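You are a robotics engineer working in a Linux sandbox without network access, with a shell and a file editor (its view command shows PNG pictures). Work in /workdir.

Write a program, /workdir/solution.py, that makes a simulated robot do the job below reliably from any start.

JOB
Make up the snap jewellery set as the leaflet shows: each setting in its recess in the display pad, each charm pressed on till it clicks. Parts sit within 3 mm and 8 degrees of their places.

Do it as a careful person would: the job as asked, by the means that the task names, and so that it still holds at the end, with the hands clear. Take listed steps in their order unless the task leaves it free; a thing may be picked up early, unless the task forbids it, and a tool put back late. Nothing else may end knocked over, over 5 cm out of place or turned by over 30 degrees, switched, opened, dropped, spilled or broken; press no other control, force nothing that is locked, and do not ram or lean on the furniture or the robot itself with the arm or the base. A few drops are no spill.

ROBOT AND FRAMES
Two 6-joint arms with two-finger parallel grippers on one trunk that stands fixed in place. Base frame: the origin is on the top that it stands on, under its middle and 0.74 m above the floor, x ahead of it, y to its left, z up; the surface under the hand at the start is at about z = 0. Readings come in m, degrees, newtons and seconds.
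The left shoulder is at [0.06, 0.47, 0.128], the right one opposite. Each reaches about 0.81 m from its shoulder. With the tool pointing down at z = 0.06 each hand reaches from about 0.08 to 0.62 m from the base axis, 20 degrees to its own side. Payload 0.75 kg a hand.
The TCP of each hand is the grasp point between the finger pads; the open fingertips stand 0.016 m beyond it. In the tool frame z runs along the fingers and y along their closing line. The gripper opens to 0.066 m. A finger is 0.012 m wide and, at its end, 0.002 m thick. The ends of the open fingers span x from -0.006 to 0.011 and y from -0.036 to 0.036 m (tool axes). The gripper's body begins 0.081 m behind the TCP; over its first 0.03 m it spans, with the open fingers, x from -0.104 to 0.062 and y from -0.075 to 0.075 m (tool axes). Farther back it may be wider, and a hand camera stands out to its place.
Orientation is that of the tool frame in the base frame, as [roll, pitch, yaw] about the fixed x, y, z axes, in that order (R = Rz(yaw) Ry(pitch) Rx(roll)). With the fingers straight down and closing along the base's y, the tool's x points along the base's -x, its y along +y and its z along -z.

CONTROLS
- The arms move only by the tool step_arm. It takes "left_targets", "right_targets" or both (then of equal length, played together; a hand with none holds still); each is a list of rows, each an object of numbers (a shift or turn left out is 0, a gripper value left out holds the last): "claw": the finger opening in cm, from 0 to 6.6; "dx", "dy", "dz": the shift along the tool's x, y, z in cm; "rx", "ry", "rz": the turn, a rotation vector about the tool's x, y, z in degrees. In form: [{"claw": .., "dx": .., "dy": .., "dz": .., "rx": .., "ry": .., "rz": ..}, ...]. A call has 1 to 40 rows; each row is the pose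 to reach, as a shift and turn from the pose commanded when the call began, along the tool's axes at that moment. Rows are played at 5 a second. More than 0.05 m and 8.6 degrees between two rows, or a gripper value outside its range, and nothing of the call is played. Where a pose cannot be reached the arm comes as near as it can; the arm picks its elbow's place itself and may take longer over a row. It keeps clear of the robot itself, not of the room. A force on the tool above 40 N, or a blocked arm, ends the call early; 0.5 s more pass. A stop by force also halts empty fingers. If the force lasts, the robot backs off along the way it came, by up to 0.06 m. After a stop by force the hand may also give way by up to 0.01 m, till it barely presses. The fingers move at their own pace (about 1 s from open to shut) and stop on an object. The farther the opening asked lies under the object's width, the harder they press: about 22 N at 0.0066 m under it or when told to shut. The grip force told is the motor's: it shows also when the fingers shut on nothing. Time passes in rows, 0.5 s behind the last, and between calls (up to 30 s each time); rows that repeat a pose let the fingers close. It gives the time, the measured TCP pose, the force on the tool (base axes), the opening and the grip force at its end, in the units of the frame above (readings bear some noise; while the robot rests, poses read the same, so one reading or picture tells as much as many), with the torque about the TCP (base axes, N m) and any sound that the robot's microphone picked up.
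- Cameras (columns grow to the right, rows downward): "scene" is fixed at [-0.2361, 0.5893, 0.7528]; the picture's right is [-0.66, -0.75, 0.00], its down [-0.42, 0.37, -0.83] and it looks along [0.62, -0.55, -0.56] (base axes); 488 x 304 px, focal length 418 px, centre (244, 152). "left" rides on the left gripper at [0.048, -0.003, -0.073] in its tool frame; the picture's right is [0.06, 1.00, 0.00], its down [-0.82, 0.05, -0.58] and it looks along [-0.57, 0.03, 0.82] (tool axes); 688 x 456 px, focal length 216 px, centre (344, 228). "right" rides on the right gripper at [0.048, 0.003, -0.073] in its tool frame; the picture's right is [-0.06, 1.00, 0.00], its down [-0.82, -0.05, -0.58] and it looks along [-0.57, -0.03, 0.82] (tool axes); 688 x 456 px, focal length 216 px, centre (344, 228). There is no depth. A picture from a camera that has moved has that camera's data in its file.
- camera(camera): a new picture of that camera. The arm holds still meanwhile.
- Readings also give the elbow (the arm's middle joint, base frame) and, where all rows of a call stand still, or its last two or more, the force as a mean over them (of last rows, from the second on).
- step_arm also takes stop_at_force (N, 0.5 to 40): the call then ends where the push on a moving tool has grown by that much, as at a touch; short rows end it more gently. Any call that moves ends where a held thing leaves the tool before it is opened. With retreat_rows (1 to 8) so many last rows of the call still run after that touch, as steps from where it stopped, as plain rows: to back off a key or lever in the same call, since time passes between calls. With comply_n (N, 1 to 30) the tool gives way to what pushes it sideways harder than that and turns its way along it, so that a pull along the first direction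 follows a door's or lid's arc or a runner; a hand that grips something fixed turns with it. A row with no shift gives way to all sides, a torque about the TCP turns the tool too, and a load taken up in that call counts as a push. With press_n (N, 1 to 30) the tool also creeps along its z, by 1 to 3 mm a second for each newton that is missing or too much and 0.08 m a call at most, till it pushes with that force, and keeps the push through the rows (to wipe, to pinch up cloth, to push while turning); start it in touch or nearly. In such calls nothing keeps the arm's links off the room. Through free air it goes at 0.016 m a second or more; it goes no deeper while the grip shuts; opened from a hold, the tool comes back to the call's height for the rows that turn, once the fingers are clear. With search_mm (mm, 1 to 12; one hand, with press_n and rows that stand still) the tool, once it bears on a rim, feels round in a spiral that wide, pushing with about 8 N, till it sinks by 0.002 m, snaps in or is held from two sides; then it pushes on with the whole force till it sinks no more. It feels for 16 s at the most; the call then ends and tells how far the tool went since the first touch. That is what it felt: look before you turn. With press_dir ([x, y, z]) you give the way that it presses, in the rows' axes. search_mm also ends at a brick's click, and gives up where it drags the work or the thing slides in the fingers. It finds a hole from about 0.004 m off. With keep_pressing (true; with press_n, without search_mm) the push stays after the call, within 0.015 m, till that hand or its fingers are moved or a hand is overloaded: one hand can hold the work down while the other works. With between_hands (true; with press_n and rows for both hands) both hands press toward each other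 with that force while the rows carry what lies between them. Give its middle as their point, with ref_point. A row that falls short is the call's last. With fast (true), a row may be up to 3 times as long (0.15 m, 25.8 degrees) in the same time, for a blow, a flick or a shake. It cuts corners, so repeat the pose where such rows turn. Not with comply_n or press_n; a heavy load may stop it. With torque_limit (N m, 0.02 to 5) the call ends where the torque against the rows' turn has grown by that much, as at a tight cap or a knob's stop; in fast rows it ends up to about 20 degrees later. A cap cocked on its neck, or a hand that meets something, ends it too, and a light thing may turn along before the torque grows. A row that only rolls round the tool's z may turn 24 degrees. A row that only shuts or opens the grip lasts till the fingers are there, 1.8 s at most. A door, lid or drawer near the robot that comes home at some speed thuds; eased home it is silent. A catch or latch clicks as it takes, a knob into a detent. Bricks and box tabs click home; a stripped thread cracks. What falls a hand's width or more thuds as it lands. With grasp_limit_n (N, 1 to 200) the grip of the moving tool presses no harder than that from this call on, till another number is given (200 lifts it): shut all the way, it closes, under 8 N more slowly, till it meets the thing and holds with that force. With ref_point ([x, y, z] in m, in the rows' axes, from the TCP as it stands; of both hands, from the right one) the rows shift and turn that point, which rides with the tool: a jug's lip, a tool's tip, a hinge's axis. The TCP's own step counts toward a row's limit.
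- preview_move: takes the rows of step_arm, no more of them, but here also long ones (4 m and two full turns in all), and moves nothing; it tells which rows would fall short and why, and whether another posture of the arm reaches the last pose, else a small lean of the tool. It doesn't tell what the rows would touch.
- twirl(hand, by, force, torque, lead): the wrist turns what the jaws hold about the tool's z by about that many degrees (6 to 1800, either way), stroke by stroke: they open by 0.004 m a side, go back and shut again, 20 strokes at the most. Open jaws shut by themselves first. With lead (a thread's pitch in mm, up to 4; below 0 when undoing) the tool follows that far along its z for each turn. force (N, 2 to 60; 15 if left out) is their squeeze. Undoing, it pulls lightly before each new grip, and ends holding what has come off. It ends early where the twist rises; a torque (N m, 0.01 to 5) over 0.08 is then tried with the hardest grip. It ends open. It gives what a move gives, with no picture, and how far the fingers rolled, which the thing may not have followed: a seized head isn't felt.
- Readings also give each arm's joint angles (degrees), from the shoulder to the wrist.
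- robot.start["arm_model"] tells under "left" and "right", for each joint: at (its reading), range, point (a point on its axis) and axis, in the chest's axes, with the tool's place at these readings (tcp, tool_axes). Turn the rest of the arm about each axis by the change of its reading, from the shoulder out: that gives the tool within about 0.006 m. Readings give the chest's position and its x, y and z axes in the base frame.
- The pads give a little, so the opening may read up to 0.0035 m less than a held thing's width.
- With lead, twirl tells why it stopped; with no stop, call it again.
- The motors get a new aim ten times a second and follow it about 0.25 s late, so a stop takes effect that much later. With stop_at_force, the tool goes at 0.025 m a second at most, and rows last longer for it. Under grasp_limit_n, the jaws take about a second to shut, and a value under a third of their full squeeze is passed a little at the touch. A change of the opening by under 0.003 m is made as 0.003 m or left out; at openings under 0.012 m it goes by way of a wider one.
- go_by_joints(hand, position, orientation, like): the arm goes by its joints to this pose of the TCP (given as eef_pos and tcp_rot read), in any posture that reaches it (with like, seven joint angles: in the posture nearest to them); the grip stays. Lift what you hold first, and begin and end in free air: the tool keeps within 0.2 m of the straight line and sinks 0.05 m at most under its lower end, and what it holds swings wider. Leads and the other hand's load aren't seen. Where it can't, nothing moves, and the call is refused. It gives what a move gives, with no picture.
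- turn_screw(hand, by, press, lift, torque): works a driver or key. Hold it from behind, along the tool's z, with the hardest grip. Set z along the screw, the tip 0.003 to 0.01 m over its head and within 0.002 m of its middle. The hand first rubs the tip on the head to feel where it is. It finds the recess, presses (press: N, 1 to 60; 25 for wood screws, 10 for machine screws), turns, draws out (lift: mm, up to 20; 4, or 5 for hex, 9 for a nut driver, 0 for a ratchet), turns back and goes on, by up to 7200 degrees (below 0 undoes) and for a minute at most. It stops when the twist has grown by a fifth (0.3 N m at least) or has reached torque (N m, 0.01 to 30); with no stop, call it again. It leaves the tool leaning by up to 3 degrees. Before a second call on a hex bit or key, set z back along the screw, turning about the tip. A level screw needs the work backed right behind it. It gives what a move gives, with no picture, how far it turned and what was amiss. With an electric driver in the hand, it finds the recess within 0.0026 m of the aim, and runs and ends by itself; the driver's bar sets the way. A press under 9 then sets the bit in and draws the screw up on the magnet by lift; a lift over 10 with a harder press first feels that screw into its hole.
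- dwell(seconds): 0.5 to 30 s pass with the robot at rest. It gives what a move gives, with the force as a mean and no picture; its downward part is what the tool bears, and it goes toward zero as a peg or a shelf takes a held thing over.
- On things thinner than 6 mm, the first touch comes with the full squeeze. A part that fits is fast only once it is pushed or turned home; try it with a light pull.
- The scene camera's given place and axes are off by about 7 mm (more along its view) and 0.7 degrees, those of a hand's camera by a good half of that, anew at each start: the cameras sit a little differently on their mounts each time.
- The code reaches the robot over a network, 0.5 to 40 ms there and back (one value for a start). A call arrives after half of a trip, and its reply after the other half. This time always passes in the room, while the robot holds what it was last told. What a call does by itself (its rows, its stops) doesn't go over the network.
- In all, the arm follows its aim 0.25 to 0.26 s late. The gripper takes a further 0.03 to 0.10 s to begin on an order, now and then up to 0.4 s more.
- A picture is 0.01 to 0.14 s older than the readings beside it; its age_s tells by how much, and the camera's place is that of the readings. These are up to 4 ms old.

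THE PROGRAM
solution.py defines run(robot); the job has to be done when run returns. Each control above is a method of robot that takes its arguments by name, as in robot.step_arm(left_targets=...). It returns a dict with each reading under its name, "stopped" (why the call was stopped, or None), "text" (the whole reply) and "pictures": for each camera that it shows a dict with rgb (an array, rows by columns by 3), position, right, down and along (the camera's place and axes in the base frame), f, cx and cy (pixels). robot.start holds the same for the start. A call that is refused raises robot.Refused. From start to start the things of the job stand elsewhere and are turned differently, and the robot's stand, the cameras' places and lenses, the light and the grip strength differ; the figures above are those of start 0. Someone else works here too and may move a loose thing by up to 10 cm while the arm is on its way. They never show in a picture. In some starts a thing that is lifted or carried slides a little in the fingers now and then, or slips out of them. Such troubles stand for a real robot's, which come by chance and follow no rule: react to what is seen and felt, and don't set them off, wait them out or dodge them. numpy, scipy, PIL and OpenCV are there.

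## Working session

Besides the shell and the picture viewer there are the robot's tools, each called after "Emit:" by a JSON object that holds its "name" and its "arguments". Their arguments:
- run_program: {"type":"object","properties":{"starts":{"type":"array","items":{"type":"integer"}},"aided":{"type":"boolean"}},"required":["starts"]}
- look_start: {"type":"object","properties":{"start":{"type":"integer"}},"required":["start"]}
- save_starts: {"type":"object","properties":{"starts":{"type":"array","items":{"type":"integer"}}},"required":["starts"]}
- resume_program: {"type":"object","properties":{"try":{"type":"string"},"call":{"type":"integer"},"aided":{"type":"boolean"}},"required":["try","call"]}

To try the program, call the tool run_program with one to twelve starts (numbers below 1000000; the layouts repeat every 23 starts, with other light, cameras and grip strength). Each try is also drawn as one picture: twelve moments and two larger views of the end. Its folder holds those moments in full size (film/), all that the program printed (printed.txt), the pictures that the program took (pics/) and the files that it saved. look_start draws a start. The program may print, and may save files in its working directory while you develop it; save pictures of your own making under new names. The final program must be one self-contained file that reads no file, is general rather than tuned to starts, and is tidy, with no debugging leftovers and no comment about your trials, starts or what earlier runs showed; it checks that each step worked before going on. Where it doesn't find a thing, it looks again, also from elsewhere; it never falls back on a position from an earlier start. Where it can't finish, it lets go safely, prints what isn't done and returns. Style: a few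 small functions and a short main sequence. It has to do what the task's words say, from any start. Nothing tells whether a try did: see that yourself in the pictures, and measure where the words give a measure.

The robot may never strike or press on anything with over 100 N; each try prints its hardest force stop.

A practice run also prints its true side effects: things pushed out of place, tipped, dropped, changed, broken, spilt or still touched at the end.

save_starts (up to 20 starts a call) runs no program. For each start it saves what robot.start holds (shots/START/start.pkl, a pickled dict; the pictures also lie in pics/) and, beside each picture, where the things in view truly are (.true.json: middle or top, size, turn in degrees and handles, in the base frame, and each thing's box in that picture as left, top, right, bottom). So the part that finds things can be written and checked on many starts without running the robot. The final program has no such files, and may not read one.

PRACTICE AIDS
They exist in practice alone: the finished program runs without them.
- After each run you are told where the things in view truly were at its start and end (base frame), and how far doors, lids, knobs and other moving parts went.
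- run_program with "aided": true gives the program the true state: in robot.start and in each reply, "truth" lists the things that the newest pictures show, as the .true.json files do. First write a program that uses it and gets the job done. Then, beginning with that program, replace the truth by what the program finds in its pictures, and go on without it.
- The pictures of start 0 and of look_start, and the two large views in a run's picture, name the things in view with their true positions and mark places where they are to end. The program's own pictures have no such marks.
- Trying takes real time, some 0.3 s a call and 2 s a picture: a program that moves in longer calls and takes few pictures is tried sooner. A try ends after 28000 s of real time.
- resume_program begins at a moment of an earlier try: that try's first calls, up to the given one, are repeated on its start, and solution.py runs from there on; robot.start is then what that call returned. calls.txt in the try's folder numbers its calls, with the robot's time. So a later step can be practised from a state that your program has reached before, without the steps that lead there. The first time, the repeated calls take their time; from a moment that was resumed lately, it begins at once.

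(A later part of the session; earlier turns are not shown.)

```bash
cd /workdir && cat src/f_find.py src/g_bench.py
```

```text
# ---------------------------------------------------------------- finding the parts

# Log colours become (red - green, blue - green, brightness); in these terms, how a charm's
# body differs from the flower printed on it.
TO_DYE = np.array([(1, 0, 0), (-1, -1, 0.4), (0, 1, 0)], np.float32)
DYES = {colour: np.float32(dye) / norm(np.float32(dye)) for colour, dye in {
    "pink": (0.42, 0.17, -0.21), "white": (-0.27, -0.02, 0.18), "blue": (-0.19, 0.32, -0.22),
    "green": (-0.33, -0.2, -0.13), "yellow": (0.09, -0.5, -0.07)}.items()}
AROUND = np.c_[np.cos(np.arange(8) * np.pi / 4), np.sin(np.arange(8) * np.pi / 4)]
# The panels printed on the leaflet: place across and up its face, half height (mm), darkness.
PANELS = [(-154, 69, 31, 2), (-52, 76, 26, 2), (51, 64, 27, 1), (149, 48, 35, 1),
          (-153, 200, 55, 1), (-49, 198, 27, 1), (55, 197, 26, 1), (158, 197, 26, 2)]
TIP_COST = 0.045 / MM  # one picture tells little of height and tilt, so they need good evidence


def fuse(views, grid, measure):
    """The mean of `measure` over top views on a grid, favouring steep and near cameras."""
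    total, weights = 0, 1e-9
    for view in views:
        sight = view.pose[:3, 3] - grid
        weight = (view.sees(grid) * sight[..., 2] ** 6 / norm(sight) ** 8).astype(np.float32)
        total = total + weight[..., None] * measure(sample(view.tone, view.project(grid)))
        weights = weights + weight
    return (total / weights[..., None]).astype(np.float32)


def edge_directions(top):
    """Per pixel, the doubled angle of the edge there as a vector, of length 1 if it is strong."""
    along_x, along_y = (cv2.Sobel(top, -1, *order, scale=1 / 8) for order in ((0, 1), (1, 0)))
    xx, yy, xy = ((a * b).sum(-1) for a, b in ((along_x,) * 2, (along_y,) * 2, (along_x, along_y)))
    return np.stack([xx - yy, 2 * xy], -1) / (xx + yy + 0.04 ** 2)[..., None]


def match_outline(directions, shape, step):
    """For each pixel, how well the outline fits with its origin there, and at which yaw."""
    margin = int(0.11 / step)
    padded = np.pad(directions, ((margin, margin), (margin, margin), (0, 0)))
    layers = [padded @ np.float32([np.cos(a), np.sin(a)]) for a in np.arange(12) * np.pi / 6]
    rows, columns = directions.shape[:2]
    best, best_yaw = np.zeros((2, rows, columns), np.float32)
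    thin = slice(None, None, len(shape.points) // 45 + 1)
    for yaw in np.arange(0, 2 * np.pi, 2.5 * MM / norm(shape.points).max()):
        cells = np.round(apply(flat(0, 0, 0, yaw), shape.points[thin]) / step).astype(int) + margin
        angles = np.arctan2(shape.normals[thin, 1], shape.normals[thin, 0]) + yaw
        score = np.zeros_like(best)
        for (i, j, _), layer in zip(cells, np.round(angles * 12 / np.pi).astype(int) % 12):
            score += layers[layer][i:i + rows, j:j + columns]
        score /= len(cells)
        best_yaw[score > best] = yaw
        np.maximum(best, score, out=best)
    return best, best_yaw


def match_small(directions, shape, step):
    """Like `match_outline`, but marked down where it fits as well near by, as along mere lines."""
    score, yaw = match_outline(directions, shape, step)
    radius = round(9 * MM / step)
    ring = cv2.circle(np.zeros((2 * radius + 1,) * 2, np.uint8), (radius, radius), radius, 1)
    return score - np.maximum(cv2.dilate(score, ring) + 0.18 - score, 0), yaw


def flower_contrast(dye, step):
    """Per pixel, the dye at eight places round it, where a charm's body would be, less its own."""
    soft = cv2.GaussianBlur(dye, (0, 0), 0.6 * MM / step)
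    middle = cv2.GaussianBlur(dye, (0, 0), 1.4 * MM / step)
    return np.stack([cv2.warpAffine(soft, np.c_[np.eye(2), way * 6.2 * MM / step], dye.shape[1::-1],
                                    borderMode=cv2.BORDER_REPLICATE) - middle for way in AROUND])


def flower_score(contrast, colour):
    """High where the contrast is that of this colour all the way round."""
    along, mean = np.sort(contrast @ DYES[colour], 0), contrast.mean(0)
    return along[:4].mean(0) - norm(mean - along.mean(0)[..., None] * DYES[colour])


def peaks(score, least, count):
    """The indices of the highest local maxima."""
    found = np.argwhere((score >= cv2.dilate(score, np.ones((9, 9)))) & (score > least))
    return sorted(map(tuple, found), key=lambda index: -score[index])[:count]


def locate_charm(view, colour, pose, reach):
    """The pose of a charm within `reach` of `pose` and at its height, from its flower; or None."""
    step, half = 0.4 * MM, np.full(2, reach + 8 * MM)
    local = table_grid(-half, half, step, 0)
    grid = apply(pose, local + (0, 0, CHARM_TOP))
    dye = sample(view.tone, view.project(grid)) @ TO_DYE
    score = flower_score(flower_contrast(dye, step), colour) * view.sees(grid)
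    found = [local[index] for index in peaks(score, 0.06, 50) if norm(local[index]) < reach]
    if not found:
        return None
    middle, tint = found[0], dye @ DYES[colour]
    for _ in range(6):
        radius = norm(local - middle)
        petals = np.median(tint[radius < 3.2 * MM])
        body = np.median(tint[(radius > 5 * MM) & (radius < 6.5 * MM)])
        weight = np.clip(2.5 * (body - tint) / max(body - petals, 0.05) - 0.75, 0, 1)
        weight = np.where(radius < 2 * MM, 1, weight) * np.clip((5.6 * MM - radius) / MM, 0, 1)
        middle = np.average(local.reshape(-1, 3), 0, weight.ravel())
    return pose @ frame(middle)


def locate_fallen(views, point):
    """How a fallen charm near `point` lies, and its pose; or None."""
    step, fits = 0.7 * MM, []
    grid = table_grid(point[:2] - 0.022, point[:2] + 0.022, step, point[2])
    directions = fuse(views, grid + (0, 0, CHARM_TOP), edge_directions)
    for kind, shape in FALLEN.items():
        score, yaw = match_small(directions, shape, step)
        fits += [(score[index], kind, flat(*grid[index], yaw[index])) for index in peaks(score, 0.58, 1)]
        trace("      fallen", kind, score.max().round(2))
    if not fits:
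        return None
    _, kind, pose = max(fits, key=lambda fit: fit[0])
    upright = kind == "upturned" and any(locate_charm(view, colour, pose, 4 * MM) is not None
                                         for view in views for colour in DYES)
    return None if upright else (kind, pose)


def locate_setting(view, shape, pose, pivot, reaches):
    """Shift and turn a setting about `pivot` till its lines lie on ridges of contrast.

    `reaches` limit the search along x, y and the line of sight, and about x, y and z.
    Returns the pose and how clearly the outline and the studs show (NaN if they are hidden).
    """
    points, tangents = contours(shape)
    sight = apply(inverse(pivot), view.pose[:3, 3])
    levers = np.abs(apply(inverse(pivot) @ pose, points)).max(0)
    units = np.diag([1, 1, 1, 2 / levers[1], 2 / levers[0], 1 / levers.max()])
    units[2, :3] = 2 * sight / sight[2]
    change, seen = np.zeros(6), view.sees(apply(pose, points))

    def moved(x):
        return pivot @ frame(x[:3], x[3:]) @ inverse(pivot) @ pose
    if seen.mean() < 0.25:
        return pose, 0, np.nan
    points, tangents = points[seen], tangents[seen]
    wide = np.ceil(np.array(reaches) / np.diag(units) / (0.7 * MM)).astype(int)
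    first = wide * (1, 1, 0, 0, 0, 1) if np.prod(2 * wide + 1) > 20000 else wide
    for step, counts in [(0.7 * MM, first)] + [(s * MM, np.minimum(2 * wide, 2))
                                               for s in (0.6, 0.4, 0.25, 0.15)]:
        grid = np.array(list(itertools.product(*[range(-c, c + 1) for c in counts])))
        margin = int(3 * counts.max() * step * view.f / norm(sight)) + 6
        pixels, across, slopes = view.profiles(moved(change), points, tangents,
                                               np.arange(-margin, margin + 0.1, 0.25))
        ridges = norm(slopes) / (gaussian_filter1d(norm(slopes), 8, axis=1) + 0.03)
        shifts = [((view.project(apply(moved(change + step * unit), points)) - pixels)
                   * across).sum(1) for unit in units]
        cells = np.clip(np.round((grid @ shifts + margin) * 4), 0, 8 * margin).astype(int)
        hits = ridges[np.arange(len(points)), cells]
        tipped = (np.abs(change + step * grid @ units) / np.diag(units))[:, 2:5].sum(1)
        scores = hits.mean(1) - TIP_COST * tipped
        weights = np.exp((scores - scores.max()) / 0.004)
        change += step * (weights @ grid / weights.sum()) @ units
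    best, studs = hits[scores.argmax()], points[:, 2] > PLATE + STUD / 2
    trace("      fit", round(best[~studs].mean(), 2), round(best[studs].sum() / max(studs.sum(), 1), 2), round(seen.mean(), 2))
    return moved(change), best[~studs].mean(), best[studs].mean() if studs.sum() >= 12 else np.nan


def locate_leaflet(view, near):
    """The middle of the leaflet's foot, from the pattern of its panels; or None."""
    y, height = (a.ravel() for a in np.meshgrid(np.arange(-204, 205, 12), np.arange(6, 250, 12)))
    face = apply(SLOPE, np.c_[0 * y, y, height] * MM)
    shade = sum(-dark * (np.abs(y - panel_y) < 42) * (np.abs(height - middle) < half)
                for panel_y, middle, half, dark in PANELS)

    def likeness(points):
        pixels = view.project(points)
        seen = sample(view.free, pixels)
        count = seen.sum(1, keepdims=True) + 1e-6
        a, b = (seen * (v - (seen * v).sum(1, keepdims=True) / count)
                for v in (sample(view.tone, pixels)[..., 1], shade))
        return (a * b).sum(1) / (norm(a) * norm(b) + 1) * np.sqrt(count[:, 0] / len(shade))
    for reach, step in (((0.1, 0.2), 0.012), ((0.012, 0.012), 0.003)):
        spots, fits = table_grid(-np.array(reach), np.add(reach, 1e-6), step, 0).reshape(-1, 1, 3), []
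        for yaw in np.arange(-5, 6) * step / 0.25:
            scores = likeness(apply(near, spots + apply(flat(0, 0, 0, yaw), face)))
            fits.append((scores.max(), near @ flat(*spots[scores.argmax(), 0], yaw)))
        score, near = max(fits, key=lambda fit: fit[0])
    trace("   leaflet", round(score, 2), near[:2, 3].round(3), round(yaw_of(near) / DEG, 1))
    return near if score > 0.42 else None


# ---------------------------------------------------------------- what lies where

# How far to search for a setting: along x, y and the line of sight, and about x, y and z.
LYING = (8 * MM, 8 * MM, 0, 0, 0, 6 * DEG)
ON_RECESS = (6 * MM, 6 * MM, 2 * MM, 6 * DEG, 6 * DEG, 6 * DEG)
IN_RECESS = (2 * MM, 2 * MM, 0, 0, 0, 2 * DEG)
IN_HAND = (10 * MM, 0, 4 * MM, 0, 12 * DEG, 0)
SCAN_STEP = 1.4 * MM


class Thing:
    """A setting or a charm (known by its colour, or by how it fell), with its underside's pose."""

    def __init__(self, kind, pose):
        self.kind, self.pose = kind, pose
        self.shape = {**SETTINGS, **UPTURNED, **FALLEN}.get(kind, CHARM)
        self.spare = (24 if kind in UPTURNED else 12) * MM  # how much wider the fingers open for it
        self.held, self.width = None, None  # its pose in the tool frame and its width there

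    def rim(self):
        return apply(self.pose, self.shape.points)

    def middle(self):
        return self.rim().mean(0)

    def box(self):
        height = PLATE + STUD / 4 if self.kind in SETTINGS else CHARM_TOP
        low, high = self.shape.points.min(0), self.shape.points.max(0) + (0, 0, height)
        return self.pose @ frame((low + high) / 2), (high - low) / 2

    def covers(self, grid, margin):
        """Which cells of a scan's grid lie under it, or within `margin` cells of it."""
        cells = np.round((self.rim() - grid[0, 0])[:, 1::-1] / SCAN_STEP).astype(np.int32)
        inside = cv2.fillConvexPoly(np.zeros(grid.shape[:2], np.uint8), cv2.convexHull(cells), 1)
        return cv2.dilate(inside, np.ones((2 * margin + 1,) * 2)) > 0

    def fit(self, view, reaches=LYING, pivot=None):
        if pivot is None:
            pivot = self.pose @ frame(self.shape.points.mean(0) + (0, 0, PLATE))
        return locate_setting(view, self.shape, self.pose, pivot, reaches)

    def sight(self, view, reaches=LYING, pivot=None):
        """Correct its pose from a picture; False if it does not show near there."""
        if self.kind in FALLEN:
            return locate_fallen([view], self.pose[:3, 3]) is not None
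        if self.kind in UPTURNED:  # it may lie at a slant, which one picture would take for a shift
            return True
        if self.kind in DYES:
            pose = locate_charm(view, self.kind, self.pose, np.mean(reaches[:2]))
        else:
            pose, outline, studs = self.fit(view, reaches, pivot)
            pose = None if outline < 0.7 or studs < 0.45 else pose
        self.pose = self.pose if pose is None else pose
        return pose is not None


class Bench:
    """The pad, the furniture round it, the loose parts and the steps that are done."""

    def __init__(self, pad, arms):
        self.pad, self.floor = pad, raised(pad, -FELT)
        self.furniture = [(self.floor @ pose, half) for pose, half in FURNITURE] + robot_boxes(arms)
        self.loose, self.done, self.failed_grips = [], {}, []
        self.trouble_spot, self.odd_spots, self.examined = pad[:3, 3], [], []

    def to_do(self):
        return [step for step in STEPS if step not in self.done]

    def mounted(self, charms_only=False):
        return [thing for step, thing in self.done.items() if step.stud or not charms_only]

    def pad_edges(self):
        return pad_model([LEAFLET[step.recess] for step in self.to_do() if not step.stud])

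    def parts(self, kind):
        """The loose parts of this kind, whichever way up."""
        return [thing for thing in self.loose if thing.kind in (kind, "upturned " + kind)]

    def missing(self, kind):
        """How many parts of this kind have yet to be found."""
        return sum(step.kind == kind for step in self.to_do()) - len(self.parts(kind))

    def boxes(self, but=()):
        """Everything that the hand must not touch, the bench top aside."""
        return (self.furniture + [(self.pad @ frame((0, 0, -FELT / 2)), (0.0865, 0.1165, FELT / 2))]
                + [thing.box() for thing in self.loose + self.mounted() if thing not in but])

    def move_pad(self, pose):
        for thing in self.mounted():
            thing.pose = pose @ inverse(self.pad) @ thing.pose
        self.pad = pose

    def sight_leaflet(self, view):
        foot = locate_leaflet(view, self.floor @ flat(0.16, 0))
        if foot is not None:
            self.furniture[0] = foot @ BOARD[0], BOARD[1]

    def surface(self, points):
        """The points moved up or down onto the bench top, the pad's felt or a seated setting."""
        on_pad = (np.abs(apply(inverse(self.pad), points)[..., :2]) < (0.086, 0.116)).all(-1)
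        points = np.concatenate([points[..., :2], FELT * on_pad[..., None]], -1)
        on_setting = distances(points, [thing.box() for thing in self.mounted()]) < 0
        points[on_setting, 2] += PLATE - RECESS_DEPTH
        return points

    def confirm(self, guess, views, may_be_upturned):
        """The part as it shows in the nearest views that nothing blocks, or None."""
        top = guess.middle() + (0, 0, CHARM_TOP)
        clear = [view for view in views if view.sees(top[None])[0]
                 and distances(np.linspace(top, view.pose[:3, 3], 30), self.furniture).min() > 0]
        clear = sorted(clear, key=lambda view: norm(view.pose[:3, 3] - top))[:3]
        if guess.kind in DYES:
            return guess if any(map(guess.sight, clear)) else None
        fits = [fit for fit in map(guess.fit, clear) if not np.isnan(fit[2])]
        if fits:
            outline, studs = np.mean([fit[1:] for fit in fits], 0)
            pose = max(fits, key=lambda fit: fit[1])[0]
            trace("      confirm", guess.kind, round(outline, 2), round(studs, 2))
            upright = studs > 0.45 + 0.06 * len(guess.shape.studs)
            if outline > 0.95 and (upright or may_be_upturned):
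                return Thing(guess.kind if upright else "upturned " + guess.kind, pose)
        return None

    def guesses(self, grid, free, directions, dye):
        """Where missing parts seem to lie: score, kind, cell and yaw."""
        bare = free & (grid[..., 2] <= FELT)
        for kind in filter(self.missing, SETTINGS):
            score, yaw = match_outline(directions * bare[..., None], SETTINGS[kind], SCAN_STEP)
            yield from ((score[cell], kind, cell, yaw[cell]) for cell in peaks(score * bare, 0.62, 30))
        # Against the felt a setting's tip can pass for a flower, so there it must be round too.
        roundness = cv2.dilate(match_outline(directions, CHARM, SCAN_STEP)[0], np.ones((3, 3)))
        plausible = free & ((roundness > 0.6) | (grid[..., 2] == 0))
        contrast = flower_contrast(dye, SCAN_STEP)
        for kind in filter(self.missing, DYES):
            score = flower_score(contrast, kind) * plausible
            yield from ((score[cell], kind, cell, 0) for cell in peaks(score, 0.12, 20))

    def scan(self, views, low, high):
        """Find anew the loose parts between two corners, and spots that may be missing charms."""
        grid = self.surface(table_grid(low - 0.05, high + 0.05, SCAN_STEP, 0))
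        self.loose = [thing for thing in self.loose if (thing.middle()[:2] < low).any()
                      or (thing.middle()[:2] > high).any()]
        known = self.furniture + [thing.box() for thing in self.loose + self.mounted()]
        free = distances(grid + (0, 0, 5 * MM), known) > 2 * MM
        directions = fuse(views, grid + (0, 0, PLATE), edge_directions)
        dye = fuse(views, grid + (0, 0, CHARM_TOP), lambda tone: tone @ TO_DYE)
        for score, kind, cell, yaw in sorted(self.guesses(grid, free, directions, dye), reverse=True):
            thing = Thing(kind, flat(*grid[cell], yaw))
            if self.missing(kind) and free[cell] and free[thing.covers(grid, 0)].mean() > 0.6:
                # An outline without studs that lies square on the pad is that of an empty recess.
                recess = grid[cell][2] > 0 and abs(np.sin(2 * (yaw - yaw_of(self.pad)))) < 0.35
                thing = self.confirm(thing, views, score > 0.72 and not recess)
                if thing:
                    self.loose.append(thing)
                    free &= ~thing.covers(grid, 2)
                    trace("   found", thing.kind, thing.pose[:3, 3].round(3), round(float(score), 2))
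        self.odd_spots = []
        if any(map(self.missing, DYES)):
            self.note_odd_spots(grid, directions * free[..., None], free)

    def note_odd_spots(self, grid, directions, free):
        """Note where a fallen charm may lie; less so on the pad and where it was sought before."""
        score = np.max([match_small(directions, shape, SCAN_STEP)[0]
                        for shape in (CHARM, FALLEN["on edge"])], 0) - 0.18 * (grid[..., 2] > 0)
        for spot in self.examined:
            score -= 0.06 * (norm(grid - spot) < 0.02)
        self.odd_spots = [grid[index] for index in peaks(score * free, 0.5, 4)]
        trace("   odd", [(grid[i][:2].round(3).tolist(), round(float(score[i]), 2)) for i in peaks(score * free, 0.5, 4)])
```

```bash
cd /workdir && cat src/h_move.py src/i_pick.py
```

```text
# ---------------------------------------------------------------- moving about

TUCKED = np.array([0, -5, 100, 0, 85, 0]) * DEG
HOVER = 0.06
STRETCH = 0.58  # plans keep the wrist this near the shoulder, to leave room for corrections
BENCH_TOP = (frame((0, 0, -1)), (2, 2, 1))
# Where to look for the parts, measured from the pad, and then from the arm's own foot.
SURVEY = [(-0.13, -0.27), (0.03, -0.27), (0.17, -0.27), (0.12, -0.04), (0.17, 0.22), (0.03, 0.26),
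          (-0.02, 0.14), (-0.18, 0.22), (-0.27, 0.1), (-0.13, -0.03), (-0.28, -0.1)]
BY_THE_FOOT = [(0, 0.11), (0.085, 0.07), (0.105, -0.04)]
# Looks at the pad that bring out an arm's errors: distance, roll, sideways lean, forward lean.
CALIBRATION = [(0.16, 35, 0, 0), (0.12, 95, 0, 0), (0.12, 0, 0, 22), (0.12, 0, 22, 0),
               (0.1, 0, 0, -13), (0.12, 0, -22, 0), (0.12, -85, 0, 0), (0.07, -25, 0, 0)]


def routes(start, goal):
    """Ways between two postures: straight, then ever more drawn in, then by way of TUCKED."""
    t = np.linspace(0, 1, 21)[1:, None]
    line = start + (3 * t ** 2 - 2 * t ** 3) * (goal - start)
    bow = np.sqrt(4 * t * (1 - t)) * (TUCKED - line) * (0, 1, 1, 1, 1, 0)
    for share in (0, 0.1, 0.2, 0.35, 0.5, 0.75, 1):
        yield line + share * bow
    stops = [start, np.r_[TUCKED[:5], start[5]], np.r_[TUCKED[:5], goal[5]], goal]
    yield np.vstack([a + t * (b - a) for a, b in zip(stops, stops[1:])])


def travel(arm, bench, goal, claw=None):
    """Go to a posture by the most direct route that stays clear."""
    if goal is None:
        raise Mishap("the place is out of reach")
    if not arm.anchored:
        arm.anchor()
    points, boxes = hand_points(max(arm.width, claw or 0)), bench.boxes() + [BENCH_TOP]
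    if arm.load:
        points = np.vstack([points, apply(arm.load.held, arm.load.shape.points[::4])])
    ends, tried = clearance([arm.tcp(), arm.tcp(goal)], points, boxes), []
    for path in routes(arm.q, goal):
        tried.append((clearance([arm.tcp(q) for q in path], points, boxes), path))
        if tried[-1][0] > min(0.025, ends - 3 * MM):
            break
    room, path = max(tried, key=lambda route: route[0])
    trace_route(len(tried), len(path), room, ends)
    if room < min(0, ends) - 8 * MM:
        raise Mishap("there is no clear way to go")
    arm.move(*path, claw=claw, pace=0.025 if arm.load else 0.04)
    if np.abs(arm.q - goal).max() > 3 * DEG:
        arm.lose_aim("the arm fell short")


def back_off(arm, distance=HOVER):
    """Draw the hand back along its fingers, as far as the arm can."""
    for share in (1, 0.6, 0.3):
        goal = arm.solve(arm.tcp() @ frame((0, 0, -distance * share)))
        if goal is not None:
            return arm.move(goal, pace=0.015)


def park(arm, bench):
    """Draw the arm back to its own side, if it is not there."""
    if abs(arm.q[0]) > 15 * DEG or arm.tcp()[2, 3] < 0.12:
        travel(arm, bench, TUCKED, claw=OPEN)


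def viewpoint(arm, bench, point, distance, roll=0, side=0, lean=0):
    """A posture that shows `point` ahead of the fingers, leant as little as will do; or None."""
    x, y, _ = point - apply(arm.base(), arm.pivots[1])
    for extra in (0, 8, -8, 16, -16, 24, -24, 32, 40, 48):
        pose = (tool_pose(point, np.arctan2(y, x), (lean + extra) * DEG, side * DEG)
                @ flat(0, 0, 0, roll * DEG) @ frame((-0.03, 0, -distance)))
        if clearance([pose], hand_points(OPEN), bench.boxes() + [BENCH_TOP]) > 0.03:
            q = arm.solve(pose, STRETCH + 0.01)
            if q is not None:
                return q
    return None


def look_from(arm, bench, postures):
    """Pictures from those of the postures that the arm can take."""
    views = []
    for q in postures:
        if q is not None:
            try:
                travel(arm, bench, q, claw=OPEN)
                views.append(arm.look())
            except Mishap:
                continue
    return views


def sight_pad(view, bench):
    """The pad's pose in this picture, tracked from where it was or searched for; or None."""
    model = bench.pad_edges()
    pose, count, share = refine([view], model, bench.pad, [0.03] * 3 + [0.1] * 3, (14, 9, 6, 4, 2))
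    if share < 0.6:
        pose, count, share = find_pad(view, model, bench.pad)
    return pose if share > 0.6 and count > 120 else None


def calibrate(arm, bench, distance_added=0.0):
    """Measure the arm's errors from looks at the pad."""
    sightings = []
    for distance, roll, side, lean in [(0.24, 0, 0, 0)] + CALIBRATION:
        q = viewpoint(arm, bench, bench.pad[:3, 3], distance + distance_added, roll, side, lean)
        for view in look_from(arm, bench, [q]):
            pose = sight_pad(view, bench)
            if pose is not None:
                sightings.append((view, view.edges(bench.pad_edges(), pose, 2), bench.pad))
                fit_errors(arm, sightings)
    if len(sightings) >= 4:
        fingers = sight_fingers([view for view, _, _ in sightings])
        miss = fit_errors(arm, sightings + [fingers])
        arm.calibrated = miss < 0.6
        trace("calib", arm.side, len(sightings), round(miss, 2))
    return arm.calibrated


def survey(arm, bench, roll=0):
    """Look over the whole bench for the loose parts; again, turned, if some do not show."""
    foot, views = flat(*apply(arm.base(), arm.pivots[1])[:2]), []
    points = [apply(origin, (x, y, 0)) for origin, spots in ((bench.floor, SURVEY), (foot, BY_THE_FOOT))
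              for x, y in spots]
    for turn in (roll, roll + 50):
        views += look_from(arm, bench, [viewpoint(arm, bench, p, 0.22, turn, lean=-8) for p in points])
        if views:
            bench.scan(views, bench.floor[:2, 3] - (0.4, 0.45), bench.floor[:2, 3] + (0.3, 0.4))
        if not any(map(bench.missing, [*SETTINGS, *DYES])):
            return


def look_round(arm, bench, point):
    """Look for the loose parts near one point, from several sides."""
    views, points = [], point + np.array([(-0.05, 0, 0), (0.03, 0.05, 0), (0.03, -0.05, 0)])
    for share in (0, 0.25, 0.5):  # where the arm has no room, it looks from nearer the pad
        if len(views) < 2:
            nearer = bench.surface(points + share * (bench.pad[:3, 3] - point))
            views += look_from(arm, bench, [viewpoint(arm, bench, p, 0.17, roll)
                                            for p, roll in zip(nearer, (0, 40, -40))])
    if views:
        bench.scan(views, point[:2] - 0.13, point[:2] + 0.13)


# ---------------------------------------------------------------- picking up and putting down

Plan = namedtuple("Plan", "arm hold width direct")  # `direct`: fit to work with, not just to move it
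# How the hand may stand to a grip: turned half round or not, and leant by so many degrees.
STANCES = [(flip, lean) for lean in (0, 7, -7, 14, -14, 22, -22, 30, -30, 38, -38) for flip in (0, 1)]
NEAR_UPRIGHT = STANCES[:10]
FAR_BACK = [(0, 54), (1, -40)]


def hold_for(grip, stance, height):
    """The tool's pose in a part's frame, the fingertips `height` above what the part lies on."""
    (x, y, turn, width), (flip, lean) = grip, stance
    # A stud is too short for the middle of leant fingertips, so it goes by their low corner.
    corner = np.clip(lean / 5, -4, 4) * MM * (width * MM <= STUD_WIDTH)
    point = (x * MM, y * MM, height + (5 * MM - abs(corner)) * abs(np.sin(lean * DEG)))
    return tool_pose(point, turn * DEG + flip * np.pi, lean * DEG) @ frame(-PADS - (corner, 0, 0))


def room_at(arm, pose, width, boxes):
    """The clearance for coming down to a tool pose, up to 12 mm; -1 if it is out of reach."""
    hover, points = pose @ frame((0, 0, -HOVER)), hand_points(min(width, OPEN))
    room = min(clearance([pose, raised(pose, 0.015)], points, boxes),
               clearance([hover], hand_points(OPEN), boxes), 12 * MM)
    if room < 0 or clearance([pose], points[points[:, 2] < -0.02], [BENCH_TOP]) < 8 * MM:
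        return -1
    return -1 if any(arm.solve(p, STRETCH) is None for p in (pose, hover)) else room


def grips_for(thing):
    """The ways to take a part: cost, grip, stances, the fingertips' height, and if it is direct.

    A part that is only to be moved is taken lower, or, where there is no room, by a stud.
    """
    on_bench = thing.pose[2, 3] < FELT / 2  # on the pad, its height is not known well enough
    if thing.kind in UPTURNED:
        length, half_width, _ = thing.shape.points.max(0) / MM
        yield -90, (1 + length / 7, 0, 0, 2 * half_width), FAR_BACK, 2 * MM, on_bench
    for rank, grip in enumerate(thing.shape.grips):
        if thing.kind in SETTINGS:
            yield 2 * rank, grip, NEAR_UPRIGHT, RECESS_DEPTH + 1.2 * MM, on_bench
            yield 2 * rank + 10, grip, STANCES, 1.8 * MM, False
        else:
            yield 0, grip, NEAR_UPRIGHT, 3.2 * MM, on_bench and thing.kind in DYES
            yield 10, grip, STANCES, (1.8 if on_bench else 3.2) * MM, False
    for (x, y), turn in itertools.product(thing.shape.studs, range(0, 180, 20)):
        yield 70, (x, y, turn, STUD_WIDTH / MM), STANCES, PLATE, False


def plan_grip(arms, bench, thing, target):
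    """The best arm and grip for a part: upright, roomy, by the right arm, and not yet failed."""
    options = [(cost + abs(stance[1]) + 25 * (arm is not arms[0]), arm, grip, stance, height, fit)
               for cost, grip, stances, height, fit in grips_for(thing)
               for arm in (arms[:1] if fit else arms) for stance in stances]
    boxes, least, best = bench.boxes(but=[thing]), np.inf, None
    for cost, arm, grip, stance, height, fit in sorted(options, key=lambda option: option[0]):
        if cost > least:
            break
        hold, width = hold_for(grip, stance, height), grip[3] * MM
        room = room_at(arm, thing.pose @ hold, width + thing.spare, boxes)
        if room < 0 or (fit and target is not None
                        and room_at(arm, target @ hold, width + thing.spare, boxes) < 2 * MM):
            continue
        cost += np.interp(room / MM, (0, 3, 12), (70, 27, 0))
        cost += 0.5 * abs(arm.solve(thing.pose @ hold)[5])
        for failed in bench.failed_grips:
            change = inverse(failed) @ thing.pose @ hold
            cost += 30 * (norm(turn_of(change)) < 35 * DEG and norm(change[:3, 3]) < 12 * MM)
        if cost < least:
            least, best = cost, Plan(arm, hold, width, fit)
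    if best is None:
        raise Mishap("there is no way to grip it")
    return best


def pick_up(bench, thing, plan):
    """Take a loose part off the bench and note how it sits in the hand."""
    arm, bench.trouble_spot = plan.arm, thing.middle()
    bench.failed_grips.append(thing.pose @ plan.hold)
    travel(arm, bench, arm.solve(thing.pose @ plan.hold @ frame((0, 0, -HOVER))), claw=OPEN)
    if not thing.sight(arm.look()):
        raise Mishap("it is no longer there")
    goal = thing.pose @ plan.hold
    arm.line_up(goal, 0.016, 1.2 * MM, claw=plan.width + thing.spare)
    arm.land(goal[:3, 3], 0.9 * MM if thing.kind in SETTINGS else 1.3 * MM)
    arm.grip(0)
    if not -4 * MM < arm.width - plan.width < 2 * MM:
        raise Mishap("the fingers did not close on it")
    view = arm.look()
    centring = frame((0, -apply(inverse(view.tcp), goal[:3, 3])[1], 0))
    thing.pose = level(view.tcp @ centring @ inverse(view.tcp) @ thing.pose, thing.pose[2, 3])
    if not thing.sight(view) and thing.kind in SETTINGS:
        raise Mishap("it does not show between the fingers")
    thing.held, thing.width = inverse(view.tcp) @ thing.pose, plan.width
    trace("   grip", round((arm.width - plan.width) / MM, 1), (apply(thing.held @ plan.hold, (0, 0, 0)) / MM).round(1))
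    bench.loose.remove(thing)
    bench.failed_grips.clear()
    arm.load = thing
    back_off(arm)


def check_hold(view, thing):
    """See how the part sits in the fingers now; False if it does not show there."""
    before = thing.held
    thing.pose = view.tcp @ thing.held
    there = thing.sight(view, IN_HAND, view.tcp @ frame(PADS))
    thing.held = inverse(view.tcp) @ thing.pose
    change = frame(-PADS) @ thing.held @ inverse(before) @ frame(PADS)
    trace("   held", (change[:3, 3] / MM).round(1), (turn_of(change) / DEG).round(1))
    return there and view.width > thing.width - 4 * MM


def let_go(arm, bench, pose, rise=HOVER):
    """Open the fingers, leaving the part at `pose`, and draw the hand back."""
    thing, arm.load = arm.load, None
    thing.pose, bench.trouble_spot = pose, pose[:3, 3]
    bench.loose.append(thing)
    arm.grip(thing.width + 8 * MM)
    back_off(arm, rise)


def handy(right, thing, pose, boxes, room):
    """Whether the right arm could go on with a part that is left at `pose`."""
    if thing.kind in FALLEN:
        return all(tipping_poses(right, thing.kind, flat(x, y) @ pose, boxes, room)
                   for x, y in itertools.product((5 * MM, -5 * MM), repeat=2))
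    _, grip, stances, height, _ = next(grips_for(thing))
    return any(room_at(right, pose @ hold_for(grip, stance, height), grip[3] * MM + thing.spare, boxes) > room
               for stance in stances[:2])


def staging_place(arm, right, bench, attitude=frame()):
    """A free place near by, if possible a handy one, to leave the held part in this attitude."""
    spots = apply(bench.floor, table_grid((-0.22, -0.32), (0.14, 0.27), 0.02, 0).reshape(-1, 3))
    boxes, thing, others = bench.boxes(), arm.load, []
    reach = norm((spots - apply(right.base(), right.pivots[1]))[:, :2])
    spots = spots[(reach > 0.25) & (reach < 0.54) & (distances(spots, boxes) > 0.025)]
    spots = spots[np.argsort(norm(spots - thing.pose[:3, 3]))]
    turns = (0,) if thing.kind == "upturned" else sorted(range(-150, 181, 30), key=abs)
    for gap, spot, turn in itertools.product((0.02, 0.008), spots, turns):
        pose = flat(*spot, yaw_of(thing.pose) + turn * DEG) @ flat(-thing.shape.grips[0][0] * MM, 0)
        tool = pose @ attitude @ inverse(thing.held)
        if (distances(apply(pose, thing.shape.points), boxes).min() > gap
                and room_at(arm, tool, thing.width + thing.spare, boxes) > gap / 2):
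            if handy(right, thing, pose, boxes, gap / 2):
                return pose
            others.append(pose)
    if not others:
        raise Mishap("there is no free place to put it down")
    return others[0]


def put_down(arm, bench, pose):
    """Leave the held part at a pose."""
    thing = arm.load
    travel(arm, bench, arm.solve(pose @ inverse(thing.held) @ frame((0, 0, -HOVER))))
    check_hold(arm.look(), thing)
    goal = pose @ inverse(thing.held)
    arm.line_up(goal, 0.016, 2 * MM)
    arm.lower(goal[:3, 3], push=2 * MM)
    let_go(arm, bench, level(arm.tcp() @ thing.held, pose[2, 3]))


def take(arms, bench, thing, target=None):
    """Pick a part up with the arm that suits, the other out of the way; returns the plan."""
    right, left = arms
    plan = plan_grip(arms, bench, thing, target)
    trace(thing.kind, plan.arm.side, plan.direct, round(np.arccos(-plan.hold[2, 2]) / DEG), round(plan.width / MM), thing.pose[:3, 3].round(3))
    if plan.arm is left and not left.calibrated:
        park(right, bench)
        if not calibrate(left, bench, 0.05):
            raise Mishap("the left camera did not find the pad")
        plan = plan_grip(arms, bench, thing, target)
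    park(right if plan.arm is left else left, bench)
    pick_up(bench, thing, plan)
    return plan


def fetch(arms, bench, kind, target):
    """Get a part of this kind into the right hand, by way of a better place if it lies badly."""
    for _ in range(4):
        things = [thing for thing in bench.loose if thing.kind == kind]
        if not things:
            raise Mishap("it was not found")
        thing = min(things, key=lambda t: norm((t.pose - bench.pad)[:2, 3]))
        plan = take(arms, bench, thing, target)
        if plan.direct:
            return thing
        put_down(plan.arm, bench, staging_place(plan.arm, arms[0], bench))
    raise Mishap("it could not be brought within reach")


# ---------------------------------------------------------------- righting a fallen part

# For a quarter turn: how far the hand leans each way, and where the fingertips take the charm
# and leave it (ahead of its middle and above the bench, in mm).
TIPPING = {"upturned": (42 * DEG, (0, 6), (0, 11.5)), "on edge": (33 * DEG, (2, 6.8), (0, 7.5))}
TIPPING_OPENING = 0.036


def tipping_poses(arm, kind, pose, boxes, room):
    """The tool's poses that tip a charm along its x (any way, if upturned); None without room."""
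    lean, first, last = TIPPING[kind]
    way = [(first, lean), *(((0, 30), lean * k / 2) for k in (2, 1, 0, -1, -2)), (last, -lean)]
    options = []
    for turn, flip in itertools.product(range(0, 360 if kind == "upturned" else 1, 20), (0, 1)):
        poses = [pose @ flat(0, 0, 0, turn * DEG) @ flat(ahead * MM, 0, height * MM)
                 @ tool_pose((0, 0, 0), flip * np.pi, (-1) ** flip * angle + 2 * DEG) @ frame(-PADS)
                 for (ahead, height), angle in way]
        if all(room_at(arm, p, TIPPING_OPENING, boxes) > room for p in poses):
            strain = np.abs([arm.solve(p)[[2, 3, 5]] for p in poses]) / np.radians((138, 65, 160))
            options.append((strain.max(), poses))
    strain, poses = min(options, key=lambda option: option[0], default=(1, None))
    return poses if strain < 1 and pose[2, 3] < FELT / 2 else None


def tip_over(arm, bench, poses):
    """Take a charm with the hand leant far back, and leave it with the hand leant far forward."""
    first, *turning, last = poses
    travel(arm, bench, arm.solve(raised(first, 0.04)), claw=OPEN)
    arm.line_up(first, 0.016, 1.2 * MM, claw=TIPPING_OPENING)
    arm.land(first[:3, 3], 1.3 * MM)
    arm.grip(0)
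    trace("   tipping", arm.width)
    taken = arm.width > 8 * MM
    if taken:
        arm.move(*map(arm.solve, turning), pace=0.015)
        arm.line_up(last, 0.016, 2 * MM)
        arm.land(last[:3, 3], 2 * MM)
    arm.grip(TIPPING_OPENING)
    back_off(arm)
    return taken


def examine(arms, bench, spot):
    """Look closely at an odd spot; if a fallen charm lies there, tip it till it is upright."""
    (right, left), heading = arms, 0.0
    bench.examined.append(spot)
    for _ in range(7):
        park(left, bench)
        bench.trouble_spot = spot
        views = look_from(right, bench, [viewpoint(right, bench, spot, 0.08, r) for r in (0, 50)])
        if views:
            bench.scan(views, spot[:2] - 0.02, spot[:2] + 0.02)
        near = [odd for odd in bench.odd_spots if norm(odd - spot) < 0.04]
        found = locate_fallen(views, near[0]) if views and near else None
        if found is None:
            return
        charm = Thing(*found)
        if np.cos(yaw_of(charm.pose) - heading) < 0:  # keep turning it the same way round
            charm.pose = charm.pose @ flat(0, 0, 0, np.pi)
        poses = tipping_poses(right, charm.kind, charm.pose, bench.boxes(), 3 * MM)
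        trace("!!! fallen", found[0], found[1][:3, 3].round(3), round(yaw_of(charm.pose) / DEG), poses is not None)
        if poses is None:
            bench.loose.append(charm)
            arm = take(arms, bench, charm).arm
            put_down(arm, bench, staging_place(arm, right, bench))
            heading = yaw_of(charm.pose)
        elif tip_over(right, bench, poses):
            heading = np.arctan2(*(poses[0] - poses[-1])[1::-1, 2])
        else:
            return
        spot = charm.pose[:3, 3]


def on_its_point(shape, angle=104 * DEG):
    """An upturned setting turned up about its point, in the frame in which it lies at 180 degrees."""
    point = np.array([shape.points[:, 0].max(), 0, 0])
    height = max(0, 0.035 - point[0])  # the hand, nearly level, needs room below it
    return flat(point[0], 0, height, np.pi) @ frame(turn=(0, angle, 0)) @ frame(-point - (0, 0, PLATE))


def lay_over(arm, bench):
    """Stand the held setting on its point, past the vertical, and lay it on its back.

    A short one is left to topple. A long one would bounce, so it swivels between the fingertips
    as they go down and the hand comes upright.
    """
    thing, way = arm.load, []
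    place = staging_place(arm, arm, bench, on_its_point(thing.shape))
    standing = place @ on_its_point(thing.shape) @ inverse(thing.held)
    slant = np.arctan2(-standing[2, 0], -standing[2, 2])
    for share in np.linspace(0, 1, 6) if thing.shape.points.max() > 0.06 else [0]:
        rigid = place @ on_its_point(thing.shape, (104 + 66 * share) * DEG) @ inverse(thing.held)
        hand = standing @ frame(turn=(0, slant * share ** 2, 0))
        way.append(arm.solve(frame(apply(rigid, PADS) - apply(hand, PADS)) @ hand))
    travel(arm, bench, arm.solve(raised(standing, 0.03)))
    arm.move(*(q for q in way if q is not None), pace=0.008)
    let_go(arm, bench, place)


def turn_up(arms, bench, kind):
    """Turn over the settings of this kind that, at a second look too, lie on their studs."""
    for looks in range(6):
        thing = next((thing for thing in bench.parts(kind) if thing.kind in UPTURNED), None)
        if thing is None:
            return
        if looks:
            trace("!!! upturned", kind, thing.pose[:3, 3].round(3), round(yaw_of(thing.pose) / DEG))
            plan = take(arms, bench, thing)
            if plan.direct:
                lay_over(plan.arm, bench)
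            else:
                put_down(plan.arm, bench, staging_place(plan.arm, arms[0], bench))
                park(arms[1], bench)
        look_round(arms[0], bench, thing.middle())


def search(arms, bench, kind, roll, anew):
    """Make sure of an upright loose part of this kind: near by first, then over the whole bench."""
    park(arms[1], bench)
    for everywhere in (False, True):
        if everywhere and (anew or not bench.parts(kind)):
            survey(arms[0], bench, roll)
        turn_up(arms, bench, kind)
        spots, bench.odd_spots = bench.odd_spots, []
        for spot in spots:
            if kind in DYES and bench.missing(kind):
                examine(arms, bench, spot)
        bench.odd_spots = []
```

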